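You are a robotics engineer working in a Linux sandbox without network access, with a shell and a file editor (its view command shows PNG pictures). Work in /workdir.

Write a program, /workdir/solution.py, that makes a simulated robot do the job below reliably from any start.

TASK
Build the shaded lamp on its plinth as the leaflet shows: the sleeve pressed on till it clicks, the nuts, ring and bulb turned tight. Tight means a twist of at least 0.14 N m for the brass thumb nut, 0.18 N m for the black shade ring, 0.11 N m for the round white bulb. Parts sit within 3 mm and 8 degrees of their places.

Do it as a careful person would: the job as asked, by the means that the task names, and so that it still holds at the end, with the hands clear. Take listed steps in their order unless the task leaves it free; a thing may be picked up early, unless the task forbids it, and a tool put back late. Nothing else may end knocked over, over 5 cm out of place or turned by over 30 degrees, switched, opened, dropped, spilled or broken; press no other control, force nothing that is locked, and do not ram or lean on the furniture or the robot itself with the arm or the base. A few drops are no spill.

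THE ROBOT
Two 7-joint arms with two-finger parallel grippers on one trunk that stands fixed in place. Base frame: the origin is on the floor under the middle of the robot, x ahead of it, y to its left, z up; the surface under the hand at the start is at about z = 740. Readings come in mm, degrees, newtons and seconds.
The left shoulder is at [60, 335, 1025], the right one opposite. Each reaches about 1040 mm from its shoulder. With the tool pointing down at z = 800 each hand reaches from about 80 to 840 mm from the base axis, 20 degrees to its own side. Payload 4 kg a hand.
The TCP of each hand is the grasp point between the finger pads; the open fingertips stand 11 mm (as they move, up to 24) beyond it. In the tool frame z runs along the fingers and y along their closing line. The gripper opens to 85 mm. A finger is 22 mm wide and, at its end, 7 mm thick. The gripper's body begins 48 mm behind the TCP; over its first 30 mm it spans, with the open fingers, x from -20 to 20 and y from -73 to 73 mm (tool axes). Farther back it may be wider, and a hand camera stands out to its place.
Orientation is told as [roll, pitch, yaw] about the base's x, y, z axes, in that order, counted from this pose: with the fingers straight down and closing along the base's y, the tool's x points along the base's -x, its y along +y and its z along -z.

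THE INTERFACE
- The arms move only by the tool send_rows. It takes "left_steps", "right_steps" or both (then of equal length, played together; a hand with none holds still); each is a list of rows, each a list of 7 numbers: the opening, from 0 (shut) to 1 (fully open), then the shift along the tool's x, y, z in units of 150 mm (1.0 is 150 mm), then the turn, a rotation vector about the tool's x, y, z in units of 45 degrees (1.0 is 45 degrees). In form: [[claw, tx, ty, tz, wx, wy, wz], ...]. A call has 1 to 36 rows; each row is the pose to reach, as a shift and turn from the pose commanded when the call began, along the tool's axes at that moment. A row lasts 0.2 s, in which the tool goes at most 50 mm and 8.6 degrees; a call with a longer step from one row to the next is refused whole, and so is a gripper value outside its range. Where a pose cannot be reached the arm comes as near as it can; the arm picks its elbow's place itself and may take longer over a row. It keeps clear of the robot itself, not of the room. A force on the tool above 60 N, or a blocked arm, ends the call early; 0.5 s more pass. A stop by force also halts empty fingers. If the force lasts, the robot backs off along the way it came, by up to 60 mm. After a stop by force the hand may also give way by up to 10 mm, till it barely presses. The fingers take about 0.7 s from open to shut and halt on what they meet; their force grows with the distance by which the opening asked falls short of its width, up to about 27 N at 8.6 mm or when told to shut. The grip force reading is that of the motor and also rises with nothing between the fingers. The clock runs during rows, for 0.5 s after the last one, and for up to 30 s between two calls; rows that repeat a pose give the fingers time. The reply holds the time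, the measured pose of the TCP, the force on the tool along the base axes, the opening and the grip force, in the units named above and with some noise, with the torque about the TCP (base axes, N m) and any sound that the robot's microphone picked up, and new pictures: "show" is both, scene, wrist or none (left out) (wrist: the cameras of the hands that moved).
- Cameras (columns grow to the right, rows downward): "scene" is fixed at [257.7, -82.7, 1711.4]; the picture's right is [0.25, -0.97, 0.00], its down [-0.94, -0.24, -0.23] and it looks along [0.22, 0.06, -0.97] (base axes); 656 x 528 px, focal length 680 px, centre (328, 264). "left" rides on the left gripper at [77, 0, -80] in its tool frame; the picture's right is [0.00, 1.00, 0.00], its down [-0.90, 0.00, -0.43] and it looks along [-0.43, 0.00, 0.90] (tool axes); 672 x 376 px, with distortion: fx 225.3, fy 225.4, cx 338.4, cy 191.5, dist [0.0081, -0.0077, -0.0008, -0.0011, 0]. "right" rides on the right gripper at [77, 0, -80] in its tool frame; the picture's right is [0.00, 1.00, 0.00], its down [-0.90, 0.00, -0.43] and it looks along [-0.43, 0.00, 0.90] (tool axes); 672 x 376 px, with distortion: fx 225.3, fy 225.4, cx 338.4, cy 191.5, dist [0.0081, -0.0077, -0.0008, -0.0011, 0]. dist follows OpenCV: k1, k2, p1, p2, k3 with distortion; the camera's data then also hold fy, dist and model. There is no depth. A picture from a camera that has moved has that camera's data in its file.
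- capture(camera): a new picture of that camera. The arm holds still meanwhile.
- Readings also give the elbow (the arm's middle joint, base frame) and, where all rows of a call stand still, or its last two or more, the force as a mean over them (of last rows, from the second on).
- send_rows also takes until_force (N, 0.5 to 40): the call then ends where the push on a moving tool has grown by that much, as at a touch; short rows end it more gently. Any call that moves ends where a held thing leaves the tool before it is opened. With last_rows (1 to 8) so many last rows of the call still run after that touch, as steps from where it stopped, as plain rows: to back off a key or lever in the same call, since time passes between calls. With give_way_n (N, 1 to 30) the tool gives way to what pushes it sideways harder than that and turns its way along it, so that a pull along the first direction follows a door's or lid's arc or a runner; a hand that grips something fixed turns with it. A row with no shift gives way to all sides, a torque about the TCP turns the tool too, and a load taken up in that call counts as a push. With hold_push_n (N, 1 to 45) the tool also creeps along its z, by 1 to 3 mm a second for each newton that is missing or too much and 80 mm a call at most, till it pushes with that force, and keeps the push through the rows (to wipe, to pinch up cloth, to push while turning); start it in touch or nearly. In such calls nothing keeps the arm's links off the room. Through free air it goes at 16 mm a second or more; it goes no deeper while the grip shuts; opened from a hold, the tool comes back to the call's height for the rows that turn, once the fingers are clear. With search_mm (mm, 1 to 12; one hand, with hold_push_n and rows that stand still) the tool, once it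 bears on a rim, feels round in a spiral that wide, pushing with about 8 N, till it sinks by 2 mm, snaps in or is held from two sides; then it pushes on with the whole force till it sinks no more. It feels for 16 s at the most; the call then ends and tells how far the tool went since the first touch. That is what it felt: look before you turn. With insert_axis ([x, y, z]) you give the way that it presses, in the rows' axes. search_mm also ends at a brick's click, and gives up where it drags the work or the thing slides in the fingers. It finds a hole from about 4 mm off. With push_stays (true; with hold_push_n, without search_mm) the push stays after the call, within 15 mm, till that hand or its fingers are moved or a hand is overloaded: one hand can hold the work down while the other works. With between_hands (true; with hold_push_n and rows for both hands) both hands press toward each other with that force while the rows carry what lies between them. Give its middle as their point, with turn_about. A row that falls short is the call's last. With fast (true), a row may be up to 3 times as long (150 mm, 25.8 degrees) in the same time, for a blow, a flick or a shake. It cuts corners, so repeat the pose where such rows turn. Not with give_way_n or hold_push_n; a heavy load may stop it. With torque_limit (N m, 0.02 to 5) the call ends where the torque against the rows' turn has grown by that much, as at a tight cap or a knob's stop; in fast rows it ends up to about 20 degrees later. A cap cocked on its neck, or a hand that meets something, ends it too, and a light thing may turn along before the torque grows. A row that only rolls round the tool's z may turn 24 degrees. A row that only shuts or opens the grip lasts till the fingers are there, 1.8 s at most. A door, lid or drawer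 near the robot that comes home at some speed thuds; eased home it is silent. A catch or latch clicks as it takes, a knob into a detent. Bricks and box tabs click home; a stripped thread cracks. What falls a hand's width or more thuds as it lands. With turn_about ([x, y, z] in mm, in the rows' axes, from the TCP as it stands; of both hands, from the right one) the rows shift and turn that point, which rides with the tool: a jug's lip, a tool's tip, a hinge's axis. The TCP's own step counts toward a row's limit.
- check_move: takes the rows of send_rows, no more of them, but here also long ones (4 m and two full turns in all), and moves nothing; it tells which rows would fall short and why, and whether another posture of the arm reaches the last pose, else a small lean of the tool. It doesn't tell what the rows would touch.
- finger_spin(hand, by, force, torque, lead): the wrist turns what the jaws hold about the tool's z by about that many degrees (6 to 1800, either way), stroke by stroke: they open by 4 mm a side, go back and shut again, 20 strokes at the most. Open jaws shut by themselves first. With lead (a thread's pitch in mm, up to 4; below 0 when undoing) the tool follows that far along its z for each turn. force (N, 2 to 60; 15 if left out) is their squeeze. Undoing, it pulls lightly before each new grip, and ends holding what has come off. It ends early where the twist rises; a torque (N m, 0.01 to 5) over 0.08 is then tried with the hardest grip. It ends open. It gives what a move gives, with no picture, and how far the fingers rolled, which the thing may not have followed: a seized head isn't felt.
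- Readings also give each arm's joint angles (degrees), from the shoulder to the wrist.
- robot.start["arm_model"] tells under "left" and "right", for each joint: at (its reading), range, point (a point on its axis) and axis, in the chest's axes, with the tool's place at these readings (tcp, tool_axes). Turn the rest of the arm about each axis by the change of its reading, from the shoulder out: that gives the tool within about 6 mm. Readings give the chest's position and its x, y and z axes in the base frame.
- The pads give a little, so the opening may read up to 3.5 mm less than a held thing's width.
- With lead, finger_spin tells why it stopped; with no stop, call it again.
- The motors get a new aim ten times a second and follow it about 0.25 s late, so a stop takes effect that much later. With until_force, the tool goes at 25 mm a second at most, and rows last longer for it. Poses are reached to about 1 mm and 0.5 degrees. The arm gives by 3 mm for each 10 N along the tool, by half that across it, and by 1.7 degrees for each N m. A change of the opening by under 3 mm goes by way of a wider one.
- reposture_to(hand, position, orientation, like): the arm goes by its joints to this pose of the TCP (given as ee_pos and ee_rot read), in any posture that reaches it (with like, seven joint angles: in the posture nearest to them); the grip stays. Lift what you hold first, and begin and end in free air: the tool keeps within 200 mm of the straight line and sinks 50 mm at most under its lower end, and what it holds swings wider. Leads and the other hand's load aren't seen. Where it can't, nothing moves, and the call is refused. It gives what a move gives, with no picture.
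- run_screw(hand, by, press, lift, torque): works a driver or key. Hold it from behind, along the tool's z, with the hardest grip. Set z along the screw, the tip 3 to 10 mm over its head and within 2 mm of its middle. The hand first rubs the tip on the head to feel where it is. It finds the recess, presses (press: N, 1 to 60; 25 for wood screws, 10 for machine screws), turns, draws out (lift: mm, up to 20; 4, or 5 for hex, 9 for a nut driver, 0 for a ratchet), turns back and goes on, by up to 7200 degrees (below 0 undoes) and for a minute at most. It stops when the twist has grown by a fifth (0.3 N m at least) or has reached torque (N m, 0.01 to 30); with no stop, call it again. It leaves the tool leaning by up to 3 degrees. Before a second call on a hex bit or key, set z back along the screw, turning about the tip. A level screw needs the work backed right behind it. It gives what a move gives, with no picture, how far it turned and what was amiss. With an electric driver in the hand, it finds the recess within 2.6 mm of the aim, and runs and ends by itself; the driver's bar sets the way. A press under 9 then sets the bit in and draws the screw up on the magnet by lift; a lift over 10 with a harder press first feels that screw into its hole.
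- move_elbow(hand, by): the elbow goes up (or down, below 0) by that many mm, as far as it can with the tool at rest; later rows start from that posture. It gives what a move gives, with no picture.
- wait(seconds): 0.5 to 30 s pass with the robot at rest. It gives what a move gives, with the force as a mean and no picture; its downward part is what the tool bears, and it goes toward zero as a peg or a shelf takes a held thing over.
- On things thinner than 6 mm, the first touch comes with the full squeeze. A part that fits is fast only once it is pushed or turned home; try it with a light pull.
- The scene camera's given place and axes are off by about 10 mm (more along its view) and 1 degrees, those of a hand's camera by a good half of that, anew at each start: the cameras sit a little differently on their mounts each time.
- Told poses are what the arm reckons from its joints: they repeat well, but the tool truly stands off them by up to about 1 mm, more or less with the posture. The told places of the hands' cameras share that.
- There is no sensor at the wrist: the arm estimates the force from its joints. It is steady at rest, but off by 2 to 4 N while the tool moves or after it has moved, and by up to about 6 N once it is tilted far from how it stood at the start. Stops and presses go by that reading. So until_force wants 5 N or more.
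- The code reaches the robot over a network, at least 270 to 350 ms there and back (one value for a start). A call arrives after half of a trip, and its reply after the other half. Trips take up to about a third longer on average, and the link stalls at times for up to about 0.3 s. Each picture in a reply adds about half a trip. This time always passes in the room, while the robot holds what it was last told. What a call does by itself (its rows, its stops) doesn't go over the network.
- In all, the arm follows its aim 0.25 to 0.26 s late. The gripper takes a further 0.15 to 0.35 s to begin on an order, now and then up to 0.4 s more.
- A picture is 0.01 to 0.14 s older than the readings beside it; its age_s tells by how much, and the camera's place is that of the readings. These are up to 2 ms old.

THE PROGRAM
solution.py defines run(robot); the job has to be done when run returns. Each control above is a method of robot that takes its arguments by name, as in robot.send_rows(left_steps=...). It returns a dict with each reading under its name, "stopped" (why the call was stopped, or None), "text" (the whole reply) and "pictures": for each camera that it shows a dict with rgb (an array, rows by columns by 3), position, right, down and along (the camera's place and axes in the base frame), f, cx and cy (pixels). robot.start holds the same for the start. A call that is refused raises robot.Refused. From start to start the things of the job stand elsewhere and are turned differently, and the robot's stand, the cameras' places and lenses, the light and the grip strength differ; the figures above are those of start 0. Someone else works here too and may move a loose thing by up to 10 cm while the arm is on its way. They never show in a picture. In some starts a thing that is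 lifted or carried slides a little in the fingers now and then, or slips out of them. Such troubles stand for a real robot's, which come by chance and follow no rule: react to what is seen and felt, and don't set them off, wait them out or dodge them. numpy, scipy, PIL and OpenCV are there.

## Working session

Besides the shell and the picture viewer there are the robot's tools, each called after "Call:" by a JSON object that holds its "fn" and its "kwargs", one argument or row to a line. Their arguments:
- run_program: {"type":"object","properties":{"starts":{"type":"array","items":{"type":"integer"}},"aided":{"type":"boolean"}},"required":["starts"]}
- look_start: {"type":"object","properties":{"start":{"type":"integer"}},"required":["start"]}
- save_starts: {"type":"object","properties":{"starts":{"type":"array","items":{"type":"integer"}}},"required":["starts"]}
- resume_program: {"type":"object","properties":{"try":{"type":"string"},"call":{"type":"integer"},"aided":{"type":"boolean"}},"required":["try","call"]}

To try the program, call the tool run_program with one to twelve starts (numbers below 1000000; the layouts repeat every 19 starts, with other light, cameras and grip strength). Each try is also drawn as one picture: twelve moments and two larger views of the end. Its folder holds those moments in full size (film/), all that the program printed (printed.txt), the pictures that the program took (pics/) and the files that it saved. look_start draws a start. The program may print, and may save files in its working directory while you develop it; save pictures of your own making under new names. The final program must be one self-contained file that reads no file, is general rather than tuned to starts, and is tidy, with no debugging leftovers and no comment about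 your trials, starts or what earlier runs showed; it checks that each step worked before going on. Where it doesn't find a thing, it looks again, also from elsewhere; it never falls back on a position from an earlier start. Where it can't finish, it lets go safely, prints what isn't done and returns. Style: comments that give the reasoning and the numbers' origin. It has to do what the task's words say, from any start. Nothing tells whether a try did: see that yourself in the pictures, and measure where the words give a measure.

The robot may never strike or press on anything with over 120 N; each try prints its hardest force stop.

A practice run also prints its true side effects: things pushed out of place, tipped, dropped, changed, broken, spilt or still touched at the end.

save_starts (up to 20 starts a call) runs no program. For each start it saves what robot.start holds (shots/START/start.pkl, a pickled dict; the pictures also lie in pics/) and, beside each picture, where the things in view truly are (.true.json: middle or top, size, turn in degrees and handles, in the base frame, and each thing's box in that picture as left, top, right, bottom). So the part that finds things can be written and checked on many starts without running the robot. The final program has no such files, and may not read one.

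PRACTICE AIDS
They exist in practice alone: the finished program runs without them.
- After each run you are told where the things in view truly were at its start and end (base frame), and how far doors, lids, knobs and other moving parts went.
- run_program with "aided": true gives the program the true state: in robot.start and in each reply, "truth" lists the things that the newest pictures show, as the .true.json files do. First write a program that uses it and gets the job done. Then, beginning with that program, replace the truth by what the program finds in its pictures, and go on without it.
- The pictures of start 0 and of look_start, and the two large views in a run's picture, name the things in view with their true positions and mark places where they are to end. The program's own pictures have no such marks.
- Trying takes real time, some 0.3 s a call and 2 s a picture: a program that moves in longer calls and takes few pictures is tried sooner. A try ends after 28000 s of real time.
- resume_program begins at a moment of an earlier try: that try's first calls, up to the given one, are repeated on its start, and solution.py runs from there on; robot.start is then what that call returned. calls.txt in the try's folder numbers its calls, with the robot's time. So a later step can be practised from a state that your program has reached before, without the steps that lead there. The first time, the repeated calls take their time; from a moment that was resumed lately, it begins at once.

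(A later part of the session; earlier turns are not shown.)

```bash
cd /workdir; cat dev/src/a_geo.py dev/src/b_shapes.py
```

```text
import itertools
import math
import re
from dataclasses import dataclass
from functools import lru_cache

import cv2
import numpy as np
from scipy.optimize import least_squares
from scipy.spatial.transform import Rotation

# ---------------------------------------------------------------- geometry

UP = np.array([0.0, 0.0, 1.0])
TOOL_DOWN = np.diag([-1.0, 1.0, -1.0])      # the tool's axes at roll = pitch = yaw = 0


def unit(v):
    return v / (np.linalg.norm(v, axis=-1, keepdims=True) + 1e-9)


def turn(axis, degrees):
    return Rotation.from_rotvec(np.asarray(axis, float) * degrees, degrees=True).as_matrix()


def angle(a, b):
    return math.degrees(math.acos(np.clip(unit(a) @ unit(b), -1, 1)))


def swing(a, b):
    """The shortest rotation that takes direction a to direction b."""
    axis = np.cross(a, b)
    if np.linalg.norm(axis) < 1e-6:
        axis = np.cross(a, [0.6, 0.8, 0.0])
    return turn(unit(axis), angle(a, b))


def wrap(degrees):
    return (degrees + 180) % 360 - 180


def evenly(weights, count):
    """So many indices, spread in proportion to the weights."""
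    total = np.cumsum(weights)
    return np.searchsorted(total, (np.arange(count) + 0.5) / count * total[-1])


def tool_axes(roll=0.0, pitch=0.0, yaw=0.0):
    return Rotation.from_euler('xyz', [roll, pitch, yaw], degrees=True).as_matrix() @ TOOL_DOWN


class Pose:
    """A frame: origin p and axes R (as columns). Calling it maps points out of the frame."""

    def __init__(self, p=(0, 0, 0), R=np.eye(3)):
        self.p, self.R = np.array(p, float), np.array(R, float)

    def __call__(self, points):
        return np.asarray(points, float) @ self.R.T + self.p

    def __matmul__(self, other):
        return Pose(self(other.p), self.R @ other.R)

    def inverse(self):
        return Pose(-self.p @ self.R, self.R.T)

    def shifted(self, by):
        return Pose(self.p + by, self.R)

    def spun(self, degrees):
        """Turned about its own z."""
        return Pose(self.p, self.R @ turn(UP, degrees))

    def gap(self, other):
        """How far another pose is from this one: mm and degrees."""
        cos = (np.trace(self.R.T @ other.R) - 1) / 2
        return np.linalg.norm(other.p - self.p), math.degrees(math.acos(np.clip(cos, -1, 1)))

    @property
    def axis(self):
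        return self.R[:, 2]

    @property
    def tilt(self):
        return angle(self.axis, UP)


# ---------------------------------------------------------------- the gripper

def fingertip(width):
    """How far the tips stand beyond the TCP: 11 mm open, 24 mm shut, on a link 56.8 mm long."""
    return math.sqrt(56.8 ** 2 - (width / 2 - 5.46) ** 2) - 32.04


def hand_slabs(width):
    """The hand as convex slabs in the tool frame, those that its camera sees first. Each is an
    outline of (y, z) corners, drawn out from one x to another."""
    gap, tip = width / 2, fingertip(width)
    pad = [(gap, tip), (gap + 7.5, tip), (gap + 7.5, tip - 20), (gap + 14, tip - 38), (gap, tip - 38)]
    links = [(gap, tip - 38), (gap + 14, tip - 38), (gap + 31, tip - 50),
             (61 + 0.14 * width, -63 - 0.28 * width), (38, -92), (8, -78)]
    slabs = [(-half, half, np.array(corners) * [side, 1]) for half, corners in ((11, pad), (19, links)) for side in (1, -1)]
    for x0, x1, y, z0, z1 in ((-20, 20, 38, -92, -62),          # palm
                              (-42, 42, 42, -150, -85),         # motor
                              (-48, 48, 48, -330, -150),        # wrist
                              (0, 85, 52, -175, -125),          # the wing on the wrist
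                              (20, 100, 20, -110, -68)):        # camera
        slabs.append((x0, x1, np.array([(-y, z0), (y, z0), (y, z1), (-y, z1)])))
    return [np.array([np.c_[np.full(len(corners), x), corners] for x in (x0, x1)]) for x0, x1, corners in slabs]


@lru_cache(64)
def hand_points(width):
    """Points on the two pads, 4 mm apart, and on the rest of the hand, 12 mm apart."""
    points = []
    for k, (low, high) in enumerate(hand_slabs(width)):
        spacing = 4 if k < 2 else 12
        edge = np.vstack([np.linspace(a, b, 2 + int(np.linalg.norm(b - a) / spacing))[1:]
                          for a, b in zip(low, np.roll(low, -1, 0))])
        face = np.vstack([low.mean(0) + (edge[::2] - low.mean(0)) * share for share in (0.33, 0.67)])
        shifts = np.linspace(0, high[0] - low[0], 2 + int((high - low)[0, 0] / spacing))
        points.append(np.vstack([*(edge + shifts[:, None]), face, face + shifts[-1]]))
    return np.vstack(points[:2]), np.vstack(points[2:])


# ---------------------------------------------------------------- shapes

class Piece:
    """A profile of (radius, height) corners swept round an upright axis, or round a core
    rectangle of the given half sizes. Corners marked with a third entry show as edges."""

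    CELL = 0.25     # mm, the grid of the inside test

    def __init__(self, profile, core=(0, 0), at=(0, 0), ball=None):
        self.corners = np.array([c[:2] for c in profile], float)
        self.core, self.at, self.ball = np.array(core, float), np.array([*at, 0.0]), ball
        self.low = self.corners.min(0) - 1
        grid = np.zeros(((self.corners.max(0) + 2 - self.low) / self.CELL).astype(int)[::-1], np.uint8)
        polygon = self.corners.copy()
        polygon[polygon[:, 0] == 0, 0] = -1     # reach over the axis, which the erosion must spare
        cv2.fillPoly(grid, [np.round((polygon - self.low) / self.CELL).astype(np.int32)], 1)
        self.grid = cv2.erode(grid, np.ones((5, 5), np.uint8))
        rings = [self.ring(*c[:2], 2.0) for c in profile if len(c) > 2]
        self.rim = np.vstack([p for p, _ in rings])
        self.rim_way = np.vstack([np.cross(UP, out) for _, out in rings])
        self.rim_weight = np.hstack([np.full(len(p), c[2]) for (p, _), c in
                                     zip(rings, [c for c in profile if len(c) > 2])])
        self.walk = []      # (radius, height, unit step along the profile), every 2 mm
        for a, b in zip(self.corners, np.roll(self.corners, -1, 0)):
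            n = max(1, round(np.linalg.norm(b - a) / 2))
            self.walk += [(*(a + (b - a) * (k + 0.5) / n), *unit(b - a)) for k in range(n) if a[0] or b[0]]
        self.walk = np.array(self.walk)

    def ring(self, radius, height, spacing):
        """Points of one level line, with their outward directions."""
        n = max(3, round(radius * math.pi / 2 / spacing))
        points, outs = [], []
        for k in range(4):
            a = (k + (np.arange(n) + 0.5) / n) * math.pi / 2
            out = np.c_[np.cos(a), np.sin(a)]
            corner = np.sign(out[0]) * self.core
            side = np.round([math.cos((k + 1) * math.pi / 2), math.sin((k + 1) * math.pi / 2)])
            way = np.array([-side[1], side[0]])
            run = np.arange(spacing / 2, 2 * abs(way @ self.core), spacing)[:, None]
            points += [corner + radius * out, corner + radius * side + run * way]
            outs += [out, np.tile(side, (len(run), 1))]
        points, outs = np.vstack(points), np.vstack(outs)
        return np.c_[points, np.full(len(points), height)] + self.at, np.c_[outs, np.zeros(len(outs))]

    def skin(self, spacing):
        rings = [self.ring(r, h, spacing)[0] for r, h, _, _ in self.walk[::max(1, round(spacing / 2))]]
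        x, y = np.meshgrid(*[np.arange(-half, half, spacing) for half in self.core])
        return np.vstack(rings + [np.c_[x.ravel(), y.ravel(), np.full(x.size, self.corners[:, 1].max())] + self.at])

    def inside(self, points):
        q = points - self.at
        r = np.hypot(np.maximum(abs(q[..., 0]) - self.core[0], 0), np.maximum(abs(q[..., 1]) - self.core[1], 0))
        column = ((r - self.low[0]) / self.CELL + 0.5).astype(int).clip(0, self.grid.shape[1] - 1)
        row = ((q[..., 2] - self.low[1]) / self.CELL + 0.5).astype(int).clip(0, self.grid.shape[0] - 1)
        return self.grid[row, column] > 0

    def outline(self, eye):
        """Rows of (point, direction, weight) on the edges, and on the limbs as seen from eye."""
        rows = [np.c_[self.rim, self.rim_way, self.rim_weight]]
        if not self.core.any():
            e = eye - self.at
            r, h, dr, dh = self.walk.T
            # Where the line of sight grazes a cone: its normal (dh, -dr) is square to that line.
            cos = (dh * r + dr * (e[2] - h)) / (dh * math.hypot(e[0], e[1]) + 1e-9)
            on = (abs(cos) < 0.95) & (dh > 0.3)
            if self.ball:
                on &= h < self.ball[2]
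            for sign in (1, -1):
                a = math.atan2(e[1], e[0]) + sign * np.arccos(cos[on])
                out = np.c_[np.cos(a), np.sin(a), np.zeros(len(a))]
                rows.append(np.c_[out * r[on, None] + np.outer(h[on], UP) + self.at,
                                  out * dr[on, None] + np.outer(dh[on], UP), np.ones(len(a))])
        if self.ball:
            radius, height, neck = self.ball
            sight = eye - height * UP
            lift = radius / np.linalg.norm(sight)
            a = np.linspace(0, 2 * math.pi, round(math.pi * radius), endpoint=False)
            out = np.c_[np.cos(a), np.sin(a), 0 * a] @ swing(UP, sight).T
            points = height * UP + radius * (lift * unit(sight) + math.sqrt(1 - lift ** 2) * out)
            rows.append(np.c_[points, np.cross(unit(sight), out), np.ones(len(a))][points[:, 2] > neck])
        return np.vstack(rows)


class Shape:
    """A thing made of pieces. Its origin is the middle of its underside."""

    def __init__(self, *pieces):
        self.pieces = pieces
        self.round = not any(p.core.any() for p in pieces)
        self.height = max(p.corners[:, 1].max() for p in pieces)
        self.middle = (pieces[0].ball[1] if pieces[0].ball else self.height / 2) * UP
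        self.radius = max(p.corners[:, 0].max() + p.core.max() for p in pieces)
        self.skin = np.vstack([p.skin(2.5 if self.radius < 65 else 5) for p in pieces])
        self.rims = np.vstack([p.ring(r, h, 6)[0] for p in pieces for r, h in p.corners])
        self.size = np.linalg.norm(self.rims - self.middle, axis=1).max()
        self.sketches = None

    def in_sight(self, points, eye):
        reach = np.arange(1.0, min(2 * self.size + 20, 90), 1.5)
        path = points[:, None] + unit(eye - points)[:, None] * reach[:, None]
        return ~np.any([p.inside(path).any(1) for p in self.pieces], 0)

    def outline(self, eye):
        rows = np.vstack([p.outline(eye) for p in self.pieces])
        return rows[self.in_sight(rows[:, :3], eye)]

    def sketch(self, degrees):
        """Outline rows, and 24 points on the thing followed by 24 just beside it, as seen from
        +x so many degrees off the axis. They are tabled, so that many poses are tried at once."""
        if self.sketches is None:
            lines, dots = [], []
            for a in range(0, 181, 4) if self.round else [0]:
                axes = turn([0, 1, 0], a)
                eye = self.middle + 200 * axes[:, 2]
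                rows, skin = self.outline(eye), self.skin[self.in_sight(self.skin, eye)]
                lines.append(rows[evenly(rows[:, 6], 48)])
                hull = cv2.convexHull(np.float32((self.skin - self.middle) @ axes[:, :2]))[:, 0]
                sides = np.roll(hull, -1, 0) - hull
                border = (hull + sides * np.linspace(0, 0.9, 10)[:, None, None]).swapaxes(0, 1).reshape(-1, 2)
                border = border[evenly(np.repeat(np.linalg.norm(sides, axis=1), 10), 24)]
                dots.append(np.r_[skin[evenly(np.ones(len(skin)), 24)],
                                  self.middle + (border + 4 * unit(border)) @ axes[:, :2].T])
            self.sketches = np.float32(lines), np.float32(dots)
        row = np.minimum(np.round(degrees / 4).astype(int), len(self.sketches[0]) - 1)
        return self.sketches[0][row], self.sketches[1][row]


# The kit, in mm, as measured in the hand cameras' pictures. A corner's third entry says how
# much its edge counts: faint and crowded edges less, small sharp holes more.
TABLE = 740         # as the task states it
TRIES = 8           # of each step
STUD = 45           # from the plinth's middle, along its length
PLINTH_BACK = 50    # its middle from the board's, towards the leaflet
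BULB_BLOCK = (-67, -215, 0)     # a wooden block with a hole, in the board's frame
PLINTH = Shape(Piece([(0, 0), (8, 0), (8, 19, 1), (5, 22, 0.5), (0, 22)], core=(62, 42)),
               *[Piece([(0, 22), (2.4, 22), (2.4, 35, 1), (0, 35)], at=(x, 0)) for x in (-STUD, STUD)])
BOARD = Shape(Piece([(0, 0), (8, 0), (8, 12, 1), (3.4, 12, 1), (0, 12)], core=(117, 260)))
HOLDER = Shape(Piece([(0, 0), (11.8, 0.5, 0.7), (12, 5.8, 1), (0, 6)], core=(46, 10)),
               Piece([(15, 6, 0.7), (19.1, 5.8, 0.5), (19.5, 14, 0.5), (14.9, 14, 1)]),
               *[Piece([(2.9, 0), (4, 0), (4, 6), (2.9, 6, 3)], at=(x, 0)) for x in (-STUD, STUD)])
NUT = Shape(Piece([(2.5, 0, 2), (6.1, 0, 1), (6.1, 3.6, 0.5), (10.8, 3.6, 1), (10.9, 11.7, 1), (2.5, 12, 2)]))
INSERT = Shape(Piece([(0, 0), (13.9, 0, 1), (14, 15.8, 1), (11.7, 16.6, 0.7), (8.4, 16.6, 1), (3.9, 16.6),
                      (3.9, 17.4, 1), (0, 18)]))
SLEEVE = Shape(Piece([(14.5, 0.4, 0.5), (19.5, 0, 1), (19.5, 13.5), (24.9, 13.5, 1), (25, 16.8, 1), (19.5, 17),
                      (19.5, 39.7, 1), (14.6, 39.8, 1)]))
SHADE = Shape(Piece([(20.8, 0), (36.5, 0), (60, 19.8), (58.8, 20.9, 1), (36, 1.2), (20.8, 1.1, 2)]))
RING = Shape(Piece([(20.4, 0.5, 1), (27.6, 0.2, 1), (27.6, 12.7, 1), (20.4, 12.8, 1)]))
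BULB = Shape(Piece([(0, 0), (5, 0), (12.9, 5.5, 1), (13.1, 24.5, 1), (14, 30), (17, 40), (20.4, 46.5), (22.5, 56),
                    (19.5, 67.2), (11.2, 75.5), (0, 78.5)], ball=(22.5, 56, 44)))


@dataclass
class Thread:
    pitch: float
    turns: float            # from its start to its seat
    tight: float            # N m, as the task asks
    light: float            # N, the grip that runs it down
    firm: float             # N, a grip that slips at about twice the twist asked (friction 0.6)

    @property
    def length(self):
        return self.pitch * self.turns


@dataclass(eq=False)
class Part:
    name: str
    shape: Shape
    colour: str
    seat: tuple             # its origin when it is home, in the plinth's frame
    entry: float            # how far above that it first meets what it goes on
    grip: tuple             # height of the grasp on its axis, width there, how far the tips pass it
    thread: Thread = None
    pose: Pose = None       # None while it is not known
    placed: bool = False    # it has been put on the lamp
    left: float = 0         # of its thread, reckoned from the turns made since
    tight: bool = False
    home: bool = False      # it was seen to be on its seat


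def kit():
    """The parts in the leaflet's order."""
    return [Part('holder', HOLDER, 'white', (0, 0, 22), 13, (4, 44, 2.5)),
            *[Part('thumb nut', NUT, 'brass', (x, 0, 28), 7, (8, 21.8, 3.5), Thread(0.8, 6, 0.14, 10, 19)) for x in (-STUD, STUD)],
            Part('insert', INSERT, 'beige', (0, 0, 28), 8, (14, 28, 4)),
            Part('sleeve', SLEEVE, 'black', (0, 0, 36), 10, (31, 39, 8)),
            Part('shade', SHADE, 'white', (0, 0, 53.5), 22.5, (16.2, 3, 6.6)),
            Part('shade ring', RING, 'black', (0, 0, 54.6), 21.4, (9, 55.4, 3), Thread(2.6, 3, 0.18, 4.5, 10)),
            Part('bulb', BULB, 'white', (0, 0, 46.6), 29.4, (56, 44.4, 12), Thread(3.6, 2.5, 0.11, 2.6, 9.5))]
```

```bash
cd /workdir; cat dev/src/c_view.py dev/src/d_find.py
```

```text
# ---------------------------------------------------------------- pictures

# Colours as ranges of redness, goldness and lightness: logarithms of ratios to the green mat
# in the same camera, which takes out that camera's cast and gain.
COLOURS = {'mat': ((-0.4, 0.08), (-0.1, 0.25), (-0.8, 0.4)),
           'wood': ((0.36, 0.8), (-0.15, 0.1), (-0.9, 0.0)),
           'brass': ((0.05, 0.9), (0.18, 2), (-2, 1.5)),
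           'beige': ((0.15, 0.7), (-0.13, 2), (-0.6, 1.3)),
           'black': ((-0.1, 0.6), (-0.4, 0.1), (-5, -0.4)),
           'white': ((0.03, 0.5), (-0.35, 0.02), (0.15, 3))}


def lookup(image, uv, how=cv2.INTER_LINEAR):
    """The image's values at a two-dimensional array of points."""
    return cv2.remap(image, np.float32(uv), None, how)


class View:
    """One picture, freed of its distortion, with the place it was taken from."""

    CELL = 4        # pixels, the grid of the map of what blocks the sight

    def __init__(self, picture, mount=np.zeros(6)):
        self.f = np.array([picture['f'], picture.get('fy', picture['f'])])
        self.centre = np.array([picture['cx'], picture['cy']])
        self.K = np.array([[self.f[0], 0, self.centre[0]], [0, self.f[1], self.centre[1]], [0, 0, 1]])
        self.size = picture['rgb'].shape[1::-1]
        source, _ = cv2.initUndistortRectifyMap(self.K, np.array(picture.get('dist', np.zeros(5)), float),
                                                None, self.K, self.size, cv2.CV_32FC2)
        self.rgb = cv2.remap(np.ascontiguousarray(picture['rgb']), source, None, cv2.INTER_CUBIC,
                             borderMode=cv2.BORDER_REPLICATE)
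        axes = np.array([picture['right'], picture['down'], picture['along']], float).T
        self.told = Pose(picture['position'], Rotation.from_matrix(axes).as_matrix())
        self.remount(mount)
        self.free = np.full((self.size[1] // self.CELL, self.size[0] // self.CELL), 1e4, np.float32)
        self.free[[0, -1]] = self.free[:, [0, -1]] = 0
        self.mat, self.maps = None, {}

    def remount(self, mount):
        """Corrects the told place by a shift and a turn in the camera's own axes."""
        self.pose = self.told @ Pose(mount[:3], turn(mount[3:], 1))

    def project(self, points):
        q = np.float32(points - self.pose.p) @ np.float32(self.K @ self.pose.R.T).T
        depth = np.maximum(q[..., 2], 1)
        return q[..., :2] / depth[..., None], depth

    def rays(self, uv):
        """Directions in the camera's axes, of depth 1."""
        return np.concatenate([(uv - self.centre) / self.f, np.ones_like(uv[..., :1])], -1)

    def block(self, corners):
        """Notes that the sight ends at the convex body with these corners."""
        uv, depth = self.project(corners)
        shadow = np.zeros(self.free.shape, np.uint8)
        cv2.fillConvexPoly(shadow, cv2.convexHull(np.int32(uv[depth > 5] / self.CELL)), 1)
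        shadow = cv2.dilate(shadow, np.ones((3, 3), np.uint8)) > 0
        self.free[shadow] = np.minimum(self.free[shadow], np.median(depth) - 10)

    def cell(self, uv):
        index = (uv / self.CELL).astype(int)
        return index[..., 1].clip(0, self.free.shape[0] - 1), index[..., 0].clip(0, self.free.shape[1] - 1)

    def sees(self, uv, depth):
        return (depth > 20) & (depth < self.free[self.cell(uv)])

    def colour(self, name):
        """How well each pixel agrees with one of COLOURS, from 0 to 255."""
        if name not in self.maps:
            r, g, b = np.moveaxis(np.log((cv2.GaussianBlur(np.float32(self.rgb), None, 0.8) + 6) / (self.mat + 6)), 2, 0)
            agreement = 255.0
            for value, (low, high), soft in zip((r - g, g - b - 0.55 * (r - g), (r + g + b) / 3),
                                                COLOURS[name], (0.1, 0.1, 0.3)):
                agreement = agreement * np.clip(np.minimum(value - low, high - value) / soft + 0.5, 0, 1)
            self.maps[name] = np.uint8(agreement)
        return self.maps[name]

    def rough_edges(self, uv, normal):
        """Like the second measure of edges(), but on a blurred picture, and quick."""
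        if 'edges' not in self.maps:
            soft = cv2.GaussianBlur(np.float32(self.rgb), None, 1.2)
            gx, gy = (cv2.Sobel(soft, -1, dx, 1 - dx, scale=0.125) for dx in (1, 0))
            xx, yy, xy = (gx * gx).sum(2), (gy * gy).sum(2), (gx * gy).sum(2)
            doubled = np.dstack([xx - yy, 2 * xy]) / (xx + yy + (2.5 + 0.01 * soft.sum(2)) ** 2)[..., None]
            self.maps['edges'] = np.int16(1000 * doubled)
        m, x, y = lookup(self.maps['edges'], uv), normal[..., 0], normal[..., 1]
        return (m[..., 0] * (x * x - y * y) + m[..., 1] * 2 * x * y) / 1000

    def edges(self, uv, normal):
        """By how much the colour changes faster across an edge than along it: as it is, and
        scaled to level off at 1 for clear edges, whatever their contrast."""
        if 'fine' not in self.maps:
            self.maps['fine'] = cv2.GaussianBlur(np.int16(self.rgb) * 16, None, 0.6)
        a, b, c, d = (np.float32(lookup(self.maps['fine'], uv + 0.5 * way, cv2.INTER_CUBIC)) / 16
                      for way in (normal, -normal, normal[..., ::-1] * [1, -1], normal[..., ::-1] * [-1, 1]))
        across, along = ((a - b) ** 2).sum(-1), ((c - d) ** 2).sum(-1)
        faint = 3.2 + 0.013 * c.sum(-1)     # the grain, which grows with the brightness
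        return across - along, (across - along) / (across + along + faint ** 2)

    def across(self, points, ways):
        """Where edge points fall in the picture, whether they are in sight, and the edge's normal."""
        uv, depth = self.project(points)
        along = unit(self.project(points + 0.5 * ways)[0] - uv)
        return uv, self.sees(uv, depth), np.stack([-along[..., 1], along[..., 0]], -1)


def calibrate(views):
    """The camera's error on its mount: the one that makes the rays to each spot, seen in two of
    the pictures, meet. Returns it and those spots, or None if too few were matched."""
    sift = cv2.SIFT_create(contrastThreshold=0.012, enable_precise_upscale=True)
    spots = []
    for view in views:
        keys, marks = sift.detectAndCompute(cv2.cvtColor(view.rgb, cv2.COLOR_RGB2GRAY), None)
        uv = np.array([k.pt for k in keys])
        use = (np.array([k.size for k in keys]) < 10) & view.sees(uv, 150)
        spots.append((unit(view.rays(uv[use])), np.sqrt(marks / marks.sum(1, keepdims=True))[use]))
    pairs, rays = [], []
    for i, a in enumerate(views):
        for j, b in enumerate(views[:i]):
            alike = spots[i][1] @ spots[j][1].T
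            best, top = alike.argmax(1), np.sort(alike, 1)[:, -2:]
            sure = (alike.argmax(0)[best] == np.arange(len(best))) & (1 - top[:, 1] < 0.64 * (1 - top[:, 0]))
            ra, rb = spots[i][0][sure], spots[j][0][best[sure]]
            wa, wb, base = ra @ a.told.R.T, rb @ b.told.R.T, b.told.p - a.told.p
            square = np.cross(wa, wb)
            size = (square ** 2).sum(1) + 1e-9
            ta, tb = ((np.cross(base, w) * square).sum(1) / size for w in (wb, wa))
            near = (abs(square @ base) < 25 * np.sqrt(size)) & (np.minimum(ta, tb) > 120) & (np.maximum(ta, tb) < 700)
            pairs += [(i, j)] * near.sum()
            rays.append(np.stack([ra[near], rb[near]], 1))
    if len(pairs) < 150:
        return None
    pairs, rays = np.array(pairs), np.vstack(rays)

    def sights(mount):
        for view in views:
            view.remount(mount)
        axes, places = np.array([v.pose.R for v in views]), np.array([v.pose.p for v in views])
        return *np.einsum('npij,npj->pni', axes[pairs], rays), places[pairs[:, 0]], places[pairs[:, 1]]

    def misses(mount):
        wa, wb, a, b = sights(mount)
        spread = (np.cross(b - a, wa) ** 2 + np.cross(b - a, wb) ** 2).sum(1)
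        return (np.cross(wa, wb) * (b - a)).sum(1) / np.sqrt(spread) * views[0].f[0]

    mount = np.zeros(6)
    for pixels in (3, 1, 0.4):
        mount = least_squares(misses, mount, loss='cauchy', f_scale=pixels).x
    wa, wb, a, b = sights(mount)
    square = np.cross(wa, wb)
    size = (square ** 2).sum(1) + 1e-9
    points = a + wa * ((np.cross(b - a, wb) * square).sum(1) / size)[:, None]
    return mount, points[(abs(misses(mount)) < 0.7) & (size > 0.15 ** 2)]


# ---------------------------------------------------------------- fitting a shape to pictures

def visible_outline(shape, pose, view, covers):
    """The rows of the shape's outline that are hidden neither by itself nor by the covers."""
    rows = shape.outline(pose.inverse()(view.pose.p))
    for cover in covers:
        into = cover.pose.inverse()
        points, eye = (into @ pose)(rows[:, :3]), into(view.pose.p)
        off = np.linalg.norm(np.cross(cover.shape.middle - points, unit(eye - points)), axis=1)
        doubtful = np.flatnonzero(off < cover.shape.size)
        rows = np.delete(rows, doubtful[~cover.shape.in_sight(points[doubtful], eye)], 0)
    return rows


def fit(shape, pose, views, shift=(5, 5, 5), twist=(10, 10, 10), reach=4.0, covers=(), axes=np.eye(3)):
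    """Moves the shape until its outline lies on the pictures' edges. shift (mm) and twist
    (degrees) say how far off the given pose may be, along and about these axes; reach is
    how far, in pixels, edges are first looked for. Returns the pose, the share of the outline
    that lies on an edge, and how much outline was in sight (about 1 for each 2 mm)."""
    both = np.kron(np.eye(2), axes)
    stiffness = both / np.r_[shift, np.radians(twist)] ** 2 @ both.T
    moved, share, amount = np.zeros(6), 0.0, 0.0
    for pixels in [reach, reach] + list(np.geomspace(reach, 1.5, 4)) + [1.5]:
        steps = np.arange(-math.ceil(2 * pixels) - 1, math.ceil(2 * pixels) + 2) / 2
        middle = pose(shape.middle)
        H, g, share, amount = stiffness.copy(), -stiffness @ moved, 0.0, 0.0
        for view in views:
            rows = visible_outline(shape, pose, view, covers)
            points = pose(rows[:, :3])
            uv, seen, normal = view.across(points, rows[:, 3:6] @ pose.R.T)
            if seen.sum() < 5:
                continue
            points, uv, normal, weight = points[seen], uv[seen], normal[seen], rows[seen, 6]
            raw, clear = view.edges(uv[:, None] + normal[:, None] * steps[:, None], normal[:, None])
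            raw = np.sqrt(np.maximum(raw, 0))
            before, here, after = raw[:, :-2], raw[:, 1:-1], raw[:, 2:]
            appeal = ((here >= before) & (here > after)) * here ** 0.5 * np.exp(-(steps[1:-1] / pixels) ** 2)
            pick = np.arange(len(uv)), appeal.argmax(1)
            bend = np.minimum(before[pick] - 2 * here[pick] + after[pick], -1e-6)
            off = steps[1:-1][pick[1]] + np.clip(0.25 * (before[pick] - after[pick]) / bend, -0.25, 0.25)
            trust = weight * (appeal[pick] > 0) * np.maximum(clear[:, 1:-1][pick], 0)
            share += trust @ np.exp(-(off / 0.9) ** 2)
            amount += weight.sum()
            # Pixels across the edge for each mm that a point moves. Neighbouring points err
            # together, so each counts as good to 1 pixel only.
            q = (points - view.pose.p) @ view.pose.R
            slope = normal * view.f / q[:, 2:]
            slope = np.c_[slope, -(slope * q[:, :2]).sum(1) / q[:, 2]] @ view.pose.R.T
            J = np.c_[slope, np.cross(points - middle, slope)]
            trust /= 1 + (off / (0.4 * pixels)) ** 2
            H += (J.T * trust) @ J
            g += (J.T * trust) @ off
        step = np.linalg.solve(H, g)
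        moved += step
        R = Rotation.from_rotvec(step[3:]).as_matrix() @ pose.R
        pose = Pose(middle + step[:3] - R @ shape.middle, R)
    return pose, share / max(amount, 1), amount


def best_fit(shape, pose, offsets, *how):
    """The best of several fits, for a pose that may be off by more than its edges are apart."""
    return max((fit(shape, pose.shifted(offset), *how) for offset in offsets), key=lambda f: f[1])


# ---------------------------------------------------------------- the bench

def sheet_of_points(xs, ys, z):
    x, y = np.meshgrid(xs, ys, indexing='ij')
    return np.dstack([x, y, np.zeros(x.shape) + z])


def colour_map(views, name, points):
    """The share of the pictures that show that colour at each point; 0 where none sees it."""
    total, weights = 0, 1e-3
    for view in views:
        uv, depth = view.project(points)
        weight = view.sees(uv, depth) * (250 / np.maximum(depth, 200)) ** 2
        total, weights = total + weight * lookup(view.colour(name), uv) / 255, weights + weight
    return np.float32(total / weights)


def mat_colour(views):
    """The mat is the one large green thing: about a tenth of a picture from above the bench."""
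    pixels = np.vstack([cv2.resize(v.rgb, None, fx=0.25, fy=0.25, interpolation=cv2.INTER_AREA).reshape(-1, 3)
                        for v in views]).astype(np.float32)
    green = np.log(pixels + 30) @ [-0.5, 1, -0.5]
    return np.median(pixels[green > np.percentile(green, 93)], 0)


def find_board(views, table):
    """The board's pose to a few mm: a green oblong with the brown plinth behind its middle.
    Its x points to the back. Returns None if there is no such thing."""
    cell = 4
    points = sheet_of_points(np.arange(-100, 1200, cell), np.arange(-750, 750, cell), table + BOARD.height)
    mat, wood = colour_map(views, 'mat', points), colour_map(views, 'wood', points)
    patch, best = sheet_of_points(*[np.arange(-80, 81) * cell] * 2, 0), (0.6, None)
    for yaw in np.arange(-75, 76, 1.5):
        u, v, _ = np.moveaxis(patch @ turn(UP, yaw), 2, 0)
        beyond = np.maximum(abs(u) - 121, abs(v) - 264)
        plinth = (abs(u - PLINTH_BACK) < 50) & (abs(v) < 70)
        inner, border, margin = (beyond < 0) & ~plinth, (beyond > -20) & (beyond < 0), (beyond > 0) & (beyond < 20)
        green = 0.5 * inner / inner.sum() + 0.5 * border / border.sum() - margin / margin.sum()
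        score = cv2.filter2D(mat, -1, np.float32(green)) + cv2.filter2D(wood, -1, np.float32(0.5 * plinth / plinth.sum()))
        top = np.unravel_index(score.argmax(), score.shape)
        if score[top] > best[0]:
            best = score[top], Pose([*points[top][:2], table], turn(UP, yaw))
    return best[1]


class Bench:
    """The board with what is fixed on and round it, as maps of heights in the board's frame."""

    CELL, CORNER, CELLS = 1.5, np.array([-330.0, -600.0]), (540, 800)

    def __init__(self, board, spots):
        """spots are points seen in the room; those on the leaflet tell where its foot stands."""
        self.board = board
        u, v = np.indices(self.CELLS) * self.CELL + self.CORNER[:, None, None]
        self.ground = np.float32(BOARD.height * ((abs(u) < 125) & (abs(v) < 268)))
        self.ground[(abs(u - PLINTH_BACK) < 62) & (abs(v) < 34)] = 23       # the plinth's four blocks
        self.ground[(abs(u - PLINTH_BACK) < 24) & (abs(v) < 83)] = 23
        block = (abs(u - BULB_BLOCK[0]) < 24) & (abs(v - BULB_BLOCK[1]) < 24)
        self.ground[block & (np.hypot(u - BULB_BLOCK[0], v - BULB_BLOCK[1]) > 17)] = 35

        lean = math.tan(math.radians(36))       # of the leaflets, which are 265 mm high
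        x, y, z = board.inverse()(spots).T
        on = (x > 130) & (x - lean * z > 110) & (x - lean * z < 260) & (abs(y) < 200) & (z > 20) & (z < 260)
        foot = np.array([140.0, 0.0])           # if it is not made out: close behind the board
        if on.sum() > 30:
            foot = least_squares(lambda f: (x - lean * z - f[0] - f[1] * y)[on], [np.median((x - lean * z)[on]), 0],
                                 loss='cauchy', f_scale=3).x
        self.foot = foot
        self.elsewhere = (u > foot[0] + foot[1] * v + 8) | (v < -305)       # drawings, and another kit
        neighbour = v < -287
        self.barred = np.float32(np.maximum.reduce([
            self.ground, np.clip((u + 4 - np.where(neighbour, 112, foot[0] + foot[1] * v)) / lean, 0, 270),
            35 * block, 13 * (neighbour & (u > -127)), 48 * ((v < -305) & (u > -127))]))    # the next board and its things

    def cell(self, points):
        local = (points - self.board.p) @ self.board.R
        index = np.rint((local[..., :2] - self.CORNER) / self.CELL).astype(int)
        return index[..., 0].clip(0, self.CELLS[0] - 1), index[..., 1].clip(0, self.CELLS[1] - 1)

    def relief(self, things, margin=None):
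        """A function that tells how far points are above the bench with these things on it.
        With a margin, all is taken as that much wider (or narrower), and as high as it may be."""
        tops = np.zeros(self.CELLS, np.float32)
        for thing in things:
            points = thing.pose(thing.shape.skin)
            np.maximum.at(tops, self.cell(points), points[:, 2] - self.board.p[2])
        heights = cv2.morphologyEx(tops, cv2.MORPH_CLOSE, np.ones((5, 5), np.uint8))
        if margin is None:
            heights = np.maximum(heights, self.ground)
        else:
            disc = cv2.getStructuringElement(cv2.MORPH_ELLIPSE, [2 * round(abs(margin) / self.CELL) + 1] * 2)
            heights = (cv2.dilate if margin > 0 else cv2.erode)(np.maximum(heights, self.barred), disc)
        return lambda points: points[..., 2] - self.board.p[2] - heights[self.cell(points)]

    def support(self, things):
        """A function that tells how far sets of points would fall till they rest. A map of heights
        has no overhangs, so up to 30 % of them may pass a thing by, as under the sleeve's flange."""
        firm, loose = self.relief([t for t in things if t.shape in (PLINTH, HOLDER)]), self.relief(things)
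        return lambda points: np.minimum(firm(points).min(-1), np.percentile(loose(points), 30, axis=-1))


# ---------------------------------------------------------------- finding a part

def likeness(part, middles, axes, views):
    """For many poses at once (the shape's middles and axes): how well its outline lies on
    edges, and by how much its colour stands out. Returns a score of both, and the colour's share."""
    shape, sums = part.shape, np.zeros((4, len(middles)))
    for view in views:
        uv, depth = view.project(middles)
        near = np.flatnonzero(view.sees(uv, depth) & (depth < 400))
        if not len(near):
            continue
        R, sight = axes[near], unit(view.pose.p - middles[near])
        z = R[:, :, 2]
        if shape.round:
            y = unit(np.cross(z, sight))
            R = np.stack([np.cross(y, z), y, z], 2)
        rows, dots = shape.sketch(np.degrees(np.arccos((z * sight).sum(1))))
        back, origins = np.float32(R.swapaxes(1, 2)), np.float32(middles[near] - z * shape.middle[2])[:, None]
        uv, seen, normal = view.across(rows[..., :3] @ back + origins, rows[..., 3:6] @ back)
        shown = lookup(view.colour(part.colour), view.project(dots @ back + origins)[0]) / 255
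        weight = seen.mean(1) ** 2 * (250 / np.maximum(depth[near], 200)) ** 2
        edge = (view.rough_edges(uv, normal) * seen).sum(1) / (seen.sum(1) + 1)
        sums[:, near] += weight * np.array([np.ones(len(near)), edge, shown[:, :24].mean(1), shown[:, 24:].mean(1)])
    edge, inside, beside = sums[1:] / (sums[0] + 0.3)
    return edge + 0.5 * inside - 0.35 * beside, inside


def candidates(part, views, bench, others, places):
    """The likeliest poses of a part that lies somewhere among the places (a sheet of points).
    Poses are sown where its colour shows, let down onto the bench, and bred: the best of each
    patch and of each way up go on, with ever smaller random changes."""
    shape, rng, fall = part.shape, np.random.default_rng(0), bench.support(others)
    places = places - fall(places[..., None, :])[..., None] * UP
    chance = np.maximum(*[colour_map(views, part.colour, places + height * UP)
                          for height in (0.72 * shape.height, min(shape.radius, shape.height / 2))])
    chance = cv2.blur(chance, [int(shape.radius / 2) | 1] * 2)
    lookalikes = [(o.pose(o.shape.middle), min(o.shape.radius, 22) + 6) for o in others if o.colour == part.colour and not o.home]
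    lookalikes.append((bench.board(BULB_BLOCK), 0 if shape is BULB else 30))

    def taken(points):
        return bench.elsewhere[bench.cell(points)] | np.any(
            [np.linalg.norm((points - at)[..., :2], axis=-1) < radius for at, radius in lookalikes], 0)

    count = 2400 if part.colour == 'white' else 1200    # the table is white too
    where = places.reshape(-1, 3)[evenly((chance ** 2 * ~taken(places)).ravel() + 1e-9, count)]
    where[:, 2] = 0     # x, y and the height of the gap under it
    tilts = rng.choice([0, 0, 0, 0, 20, 45, 70, 90, 105, 180] if shape.round and shape is not SHADE else [0, 0, 12], count)
    axes = Rotation.from_euler('zyz', np.c_[rng.uniform(0, 360, count), tilts, rng.uniform(0, 360, count)], degrees=True)
    rims = np.float32(shape.rims[evenly(np.ones(len(shape.rims)), 80)] - shape.middle)
    kept = np.zeros((0, 16))    # score, where, middle, axes
    for size, keep in zip(np.geomspace(1, 0.12, 12), (90, 70, 50, 40, 30, 24, 18, 14, 12, 10, 8, 8)):
        R = axes.as_matrix()
        middles = where * [1, 1, 0]
        middles[:, 2] = where[:, 2] - fall(middles[:, None] + rims @ R.swapaxes(1, 2))
        score = likeness(part, middles, R, views)[0] - 0.004 * where[:, 2] - taken(middles)
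        kept = np.vstack([kept, np.c_[score, where, middles, R.reshape(-1, 9)]])
        kept = kept[np.argsort(-kept[:, 0])]
        ways = kept[:, 9::3] if shape.round else kept[:, 7::3]
        chosen, left = [], np.ones(len(kept), bool)
        while left.any() and len(chosen) < keep:
            chosen.append(left.argmax())
            apart = np.linalg.norm(kept[:, 4:7] - kept[chosen[-1], 4:7], axis=1)
            left &= (apart > 0.6 * shape.radius) | (ways @ ways[chosen[-1]] < 0.8)
        kept = kept[chosen]
        children = kept[np.arange(max(6 * len(kept), 250)) % len(kept)]
        noise = rng.normal(size=(len(children), 6)) * size * rng.choice([0.3, 1], (len(children), 1))
        where = children[:, 1:4] + noise[:, :3] * [*[2 + 0.15 * shape.radius] * 2, 2]
        where[:, 2] = np.maximum(where[:, 2], 0)
        axes = (Rotation.from_rotvec(noise[:, 3:] * ([25, 25, 25] if shape.radius < 30 else [4, 4, 20]), degrees=True)
                * Rotation.from_matrix(children[:, 7:].reshape(-1, 3, 3)))
    return [Pose(row[4:7] - row[9::3] * shape.middle[2], row[7:].reshape(3, 3)) for row in kept]


def locate(part, views, bench, others, places):
    """The part's pose if it shows among the places, else None."""
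    shape, fall, found = part.shape, bench.support(others), []
    poses = candidates(part, views, bench, others, places)[:6]
    for pose in poses[:2]:      # most things stand square, and the small ones look alike from both ends
        for axis in (UP, -UP, -pose.axis) if shape in (NUT, INSERT) else [UP]:
            R = swing(pose.axis, axis) @ pose.R
            other = Pose(pose(shape.middle) - R @ shape.middle, R)
            poses.append(other.shifted(-fall(other(shape.rims)) * UP))
    for pose in poses:
        middle = pose(shape.middle)
        if any(np.linalg.norm(middle - o.pose(o.shape.middle)) < 0.75 * min(o.shape.radius, 20) + 4 for o in others):
            continue    # that is the other thing
        near = sorted((v for v in views if v.sees(*v.project(middle))), key=lambda v: np.linalg.norm(v.pose.p - middle))[:6]
        covers = [o for o in others if o.shape is not PLINTH]
        pose, share, amount = fit(shape, pose, near, (3, 3, 1), reach=3, covers=covers)
        score, colour = likeness(part, pose(shape.middle)[None], pose.R[None], views)
        if len(near) < 2 or colour[0] < 0.3 or score[0] + share < 0.9:
            continue
        # Either way up, a nut or the insert looks much alike. The true way rests on what is
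        # under it (tried a little to each side, for the board's edge) and explains more lines.
        gap = min(abs(fall(pose(shape.rims) + [x, y, 0])) for x in (-2, 0, 2) for y in (-2, 0, 2))
        merit = score[0] + share - 0.05 * min(gap, 5) + 0.35 * math.log(amount / len(near)) - 0.0006 * pose.tilt
        found.append((merit, pose, near, covers))
    if not found:
        return None
    _, pose, near, covers = max(found, key=lambda f: f[0])
    axis = -pose.axis if shape is RING and pose.tilt > 90 else pose.axis
    if angle(axis, UP) < (30 if shape is BULB else 5):     # it can only be standing square
        R = bench.board.R if shape.round else swing(axis, UP) @ pose.R
        pose = Pose(pose(shape.middle) - shape.middle, R)
        return fit(shape, pose, near, (2, 2, 2), (0.01, 0.01, 0.01 if shape.round else 2), 2, covers)[0]
    if shape.round:     # choose its y level, so that a hand can close along it
        level = unit(np.cross(UP, axis) + 0.03 * bench.board.R[:, 1])
        R = np.c_[np.cross(level, axis), level, axis]
        return Pose(pose(shape.middle) - axis * shape.middle[2], Rotation.from_matrix(R).as_matrix())
    return pose
```

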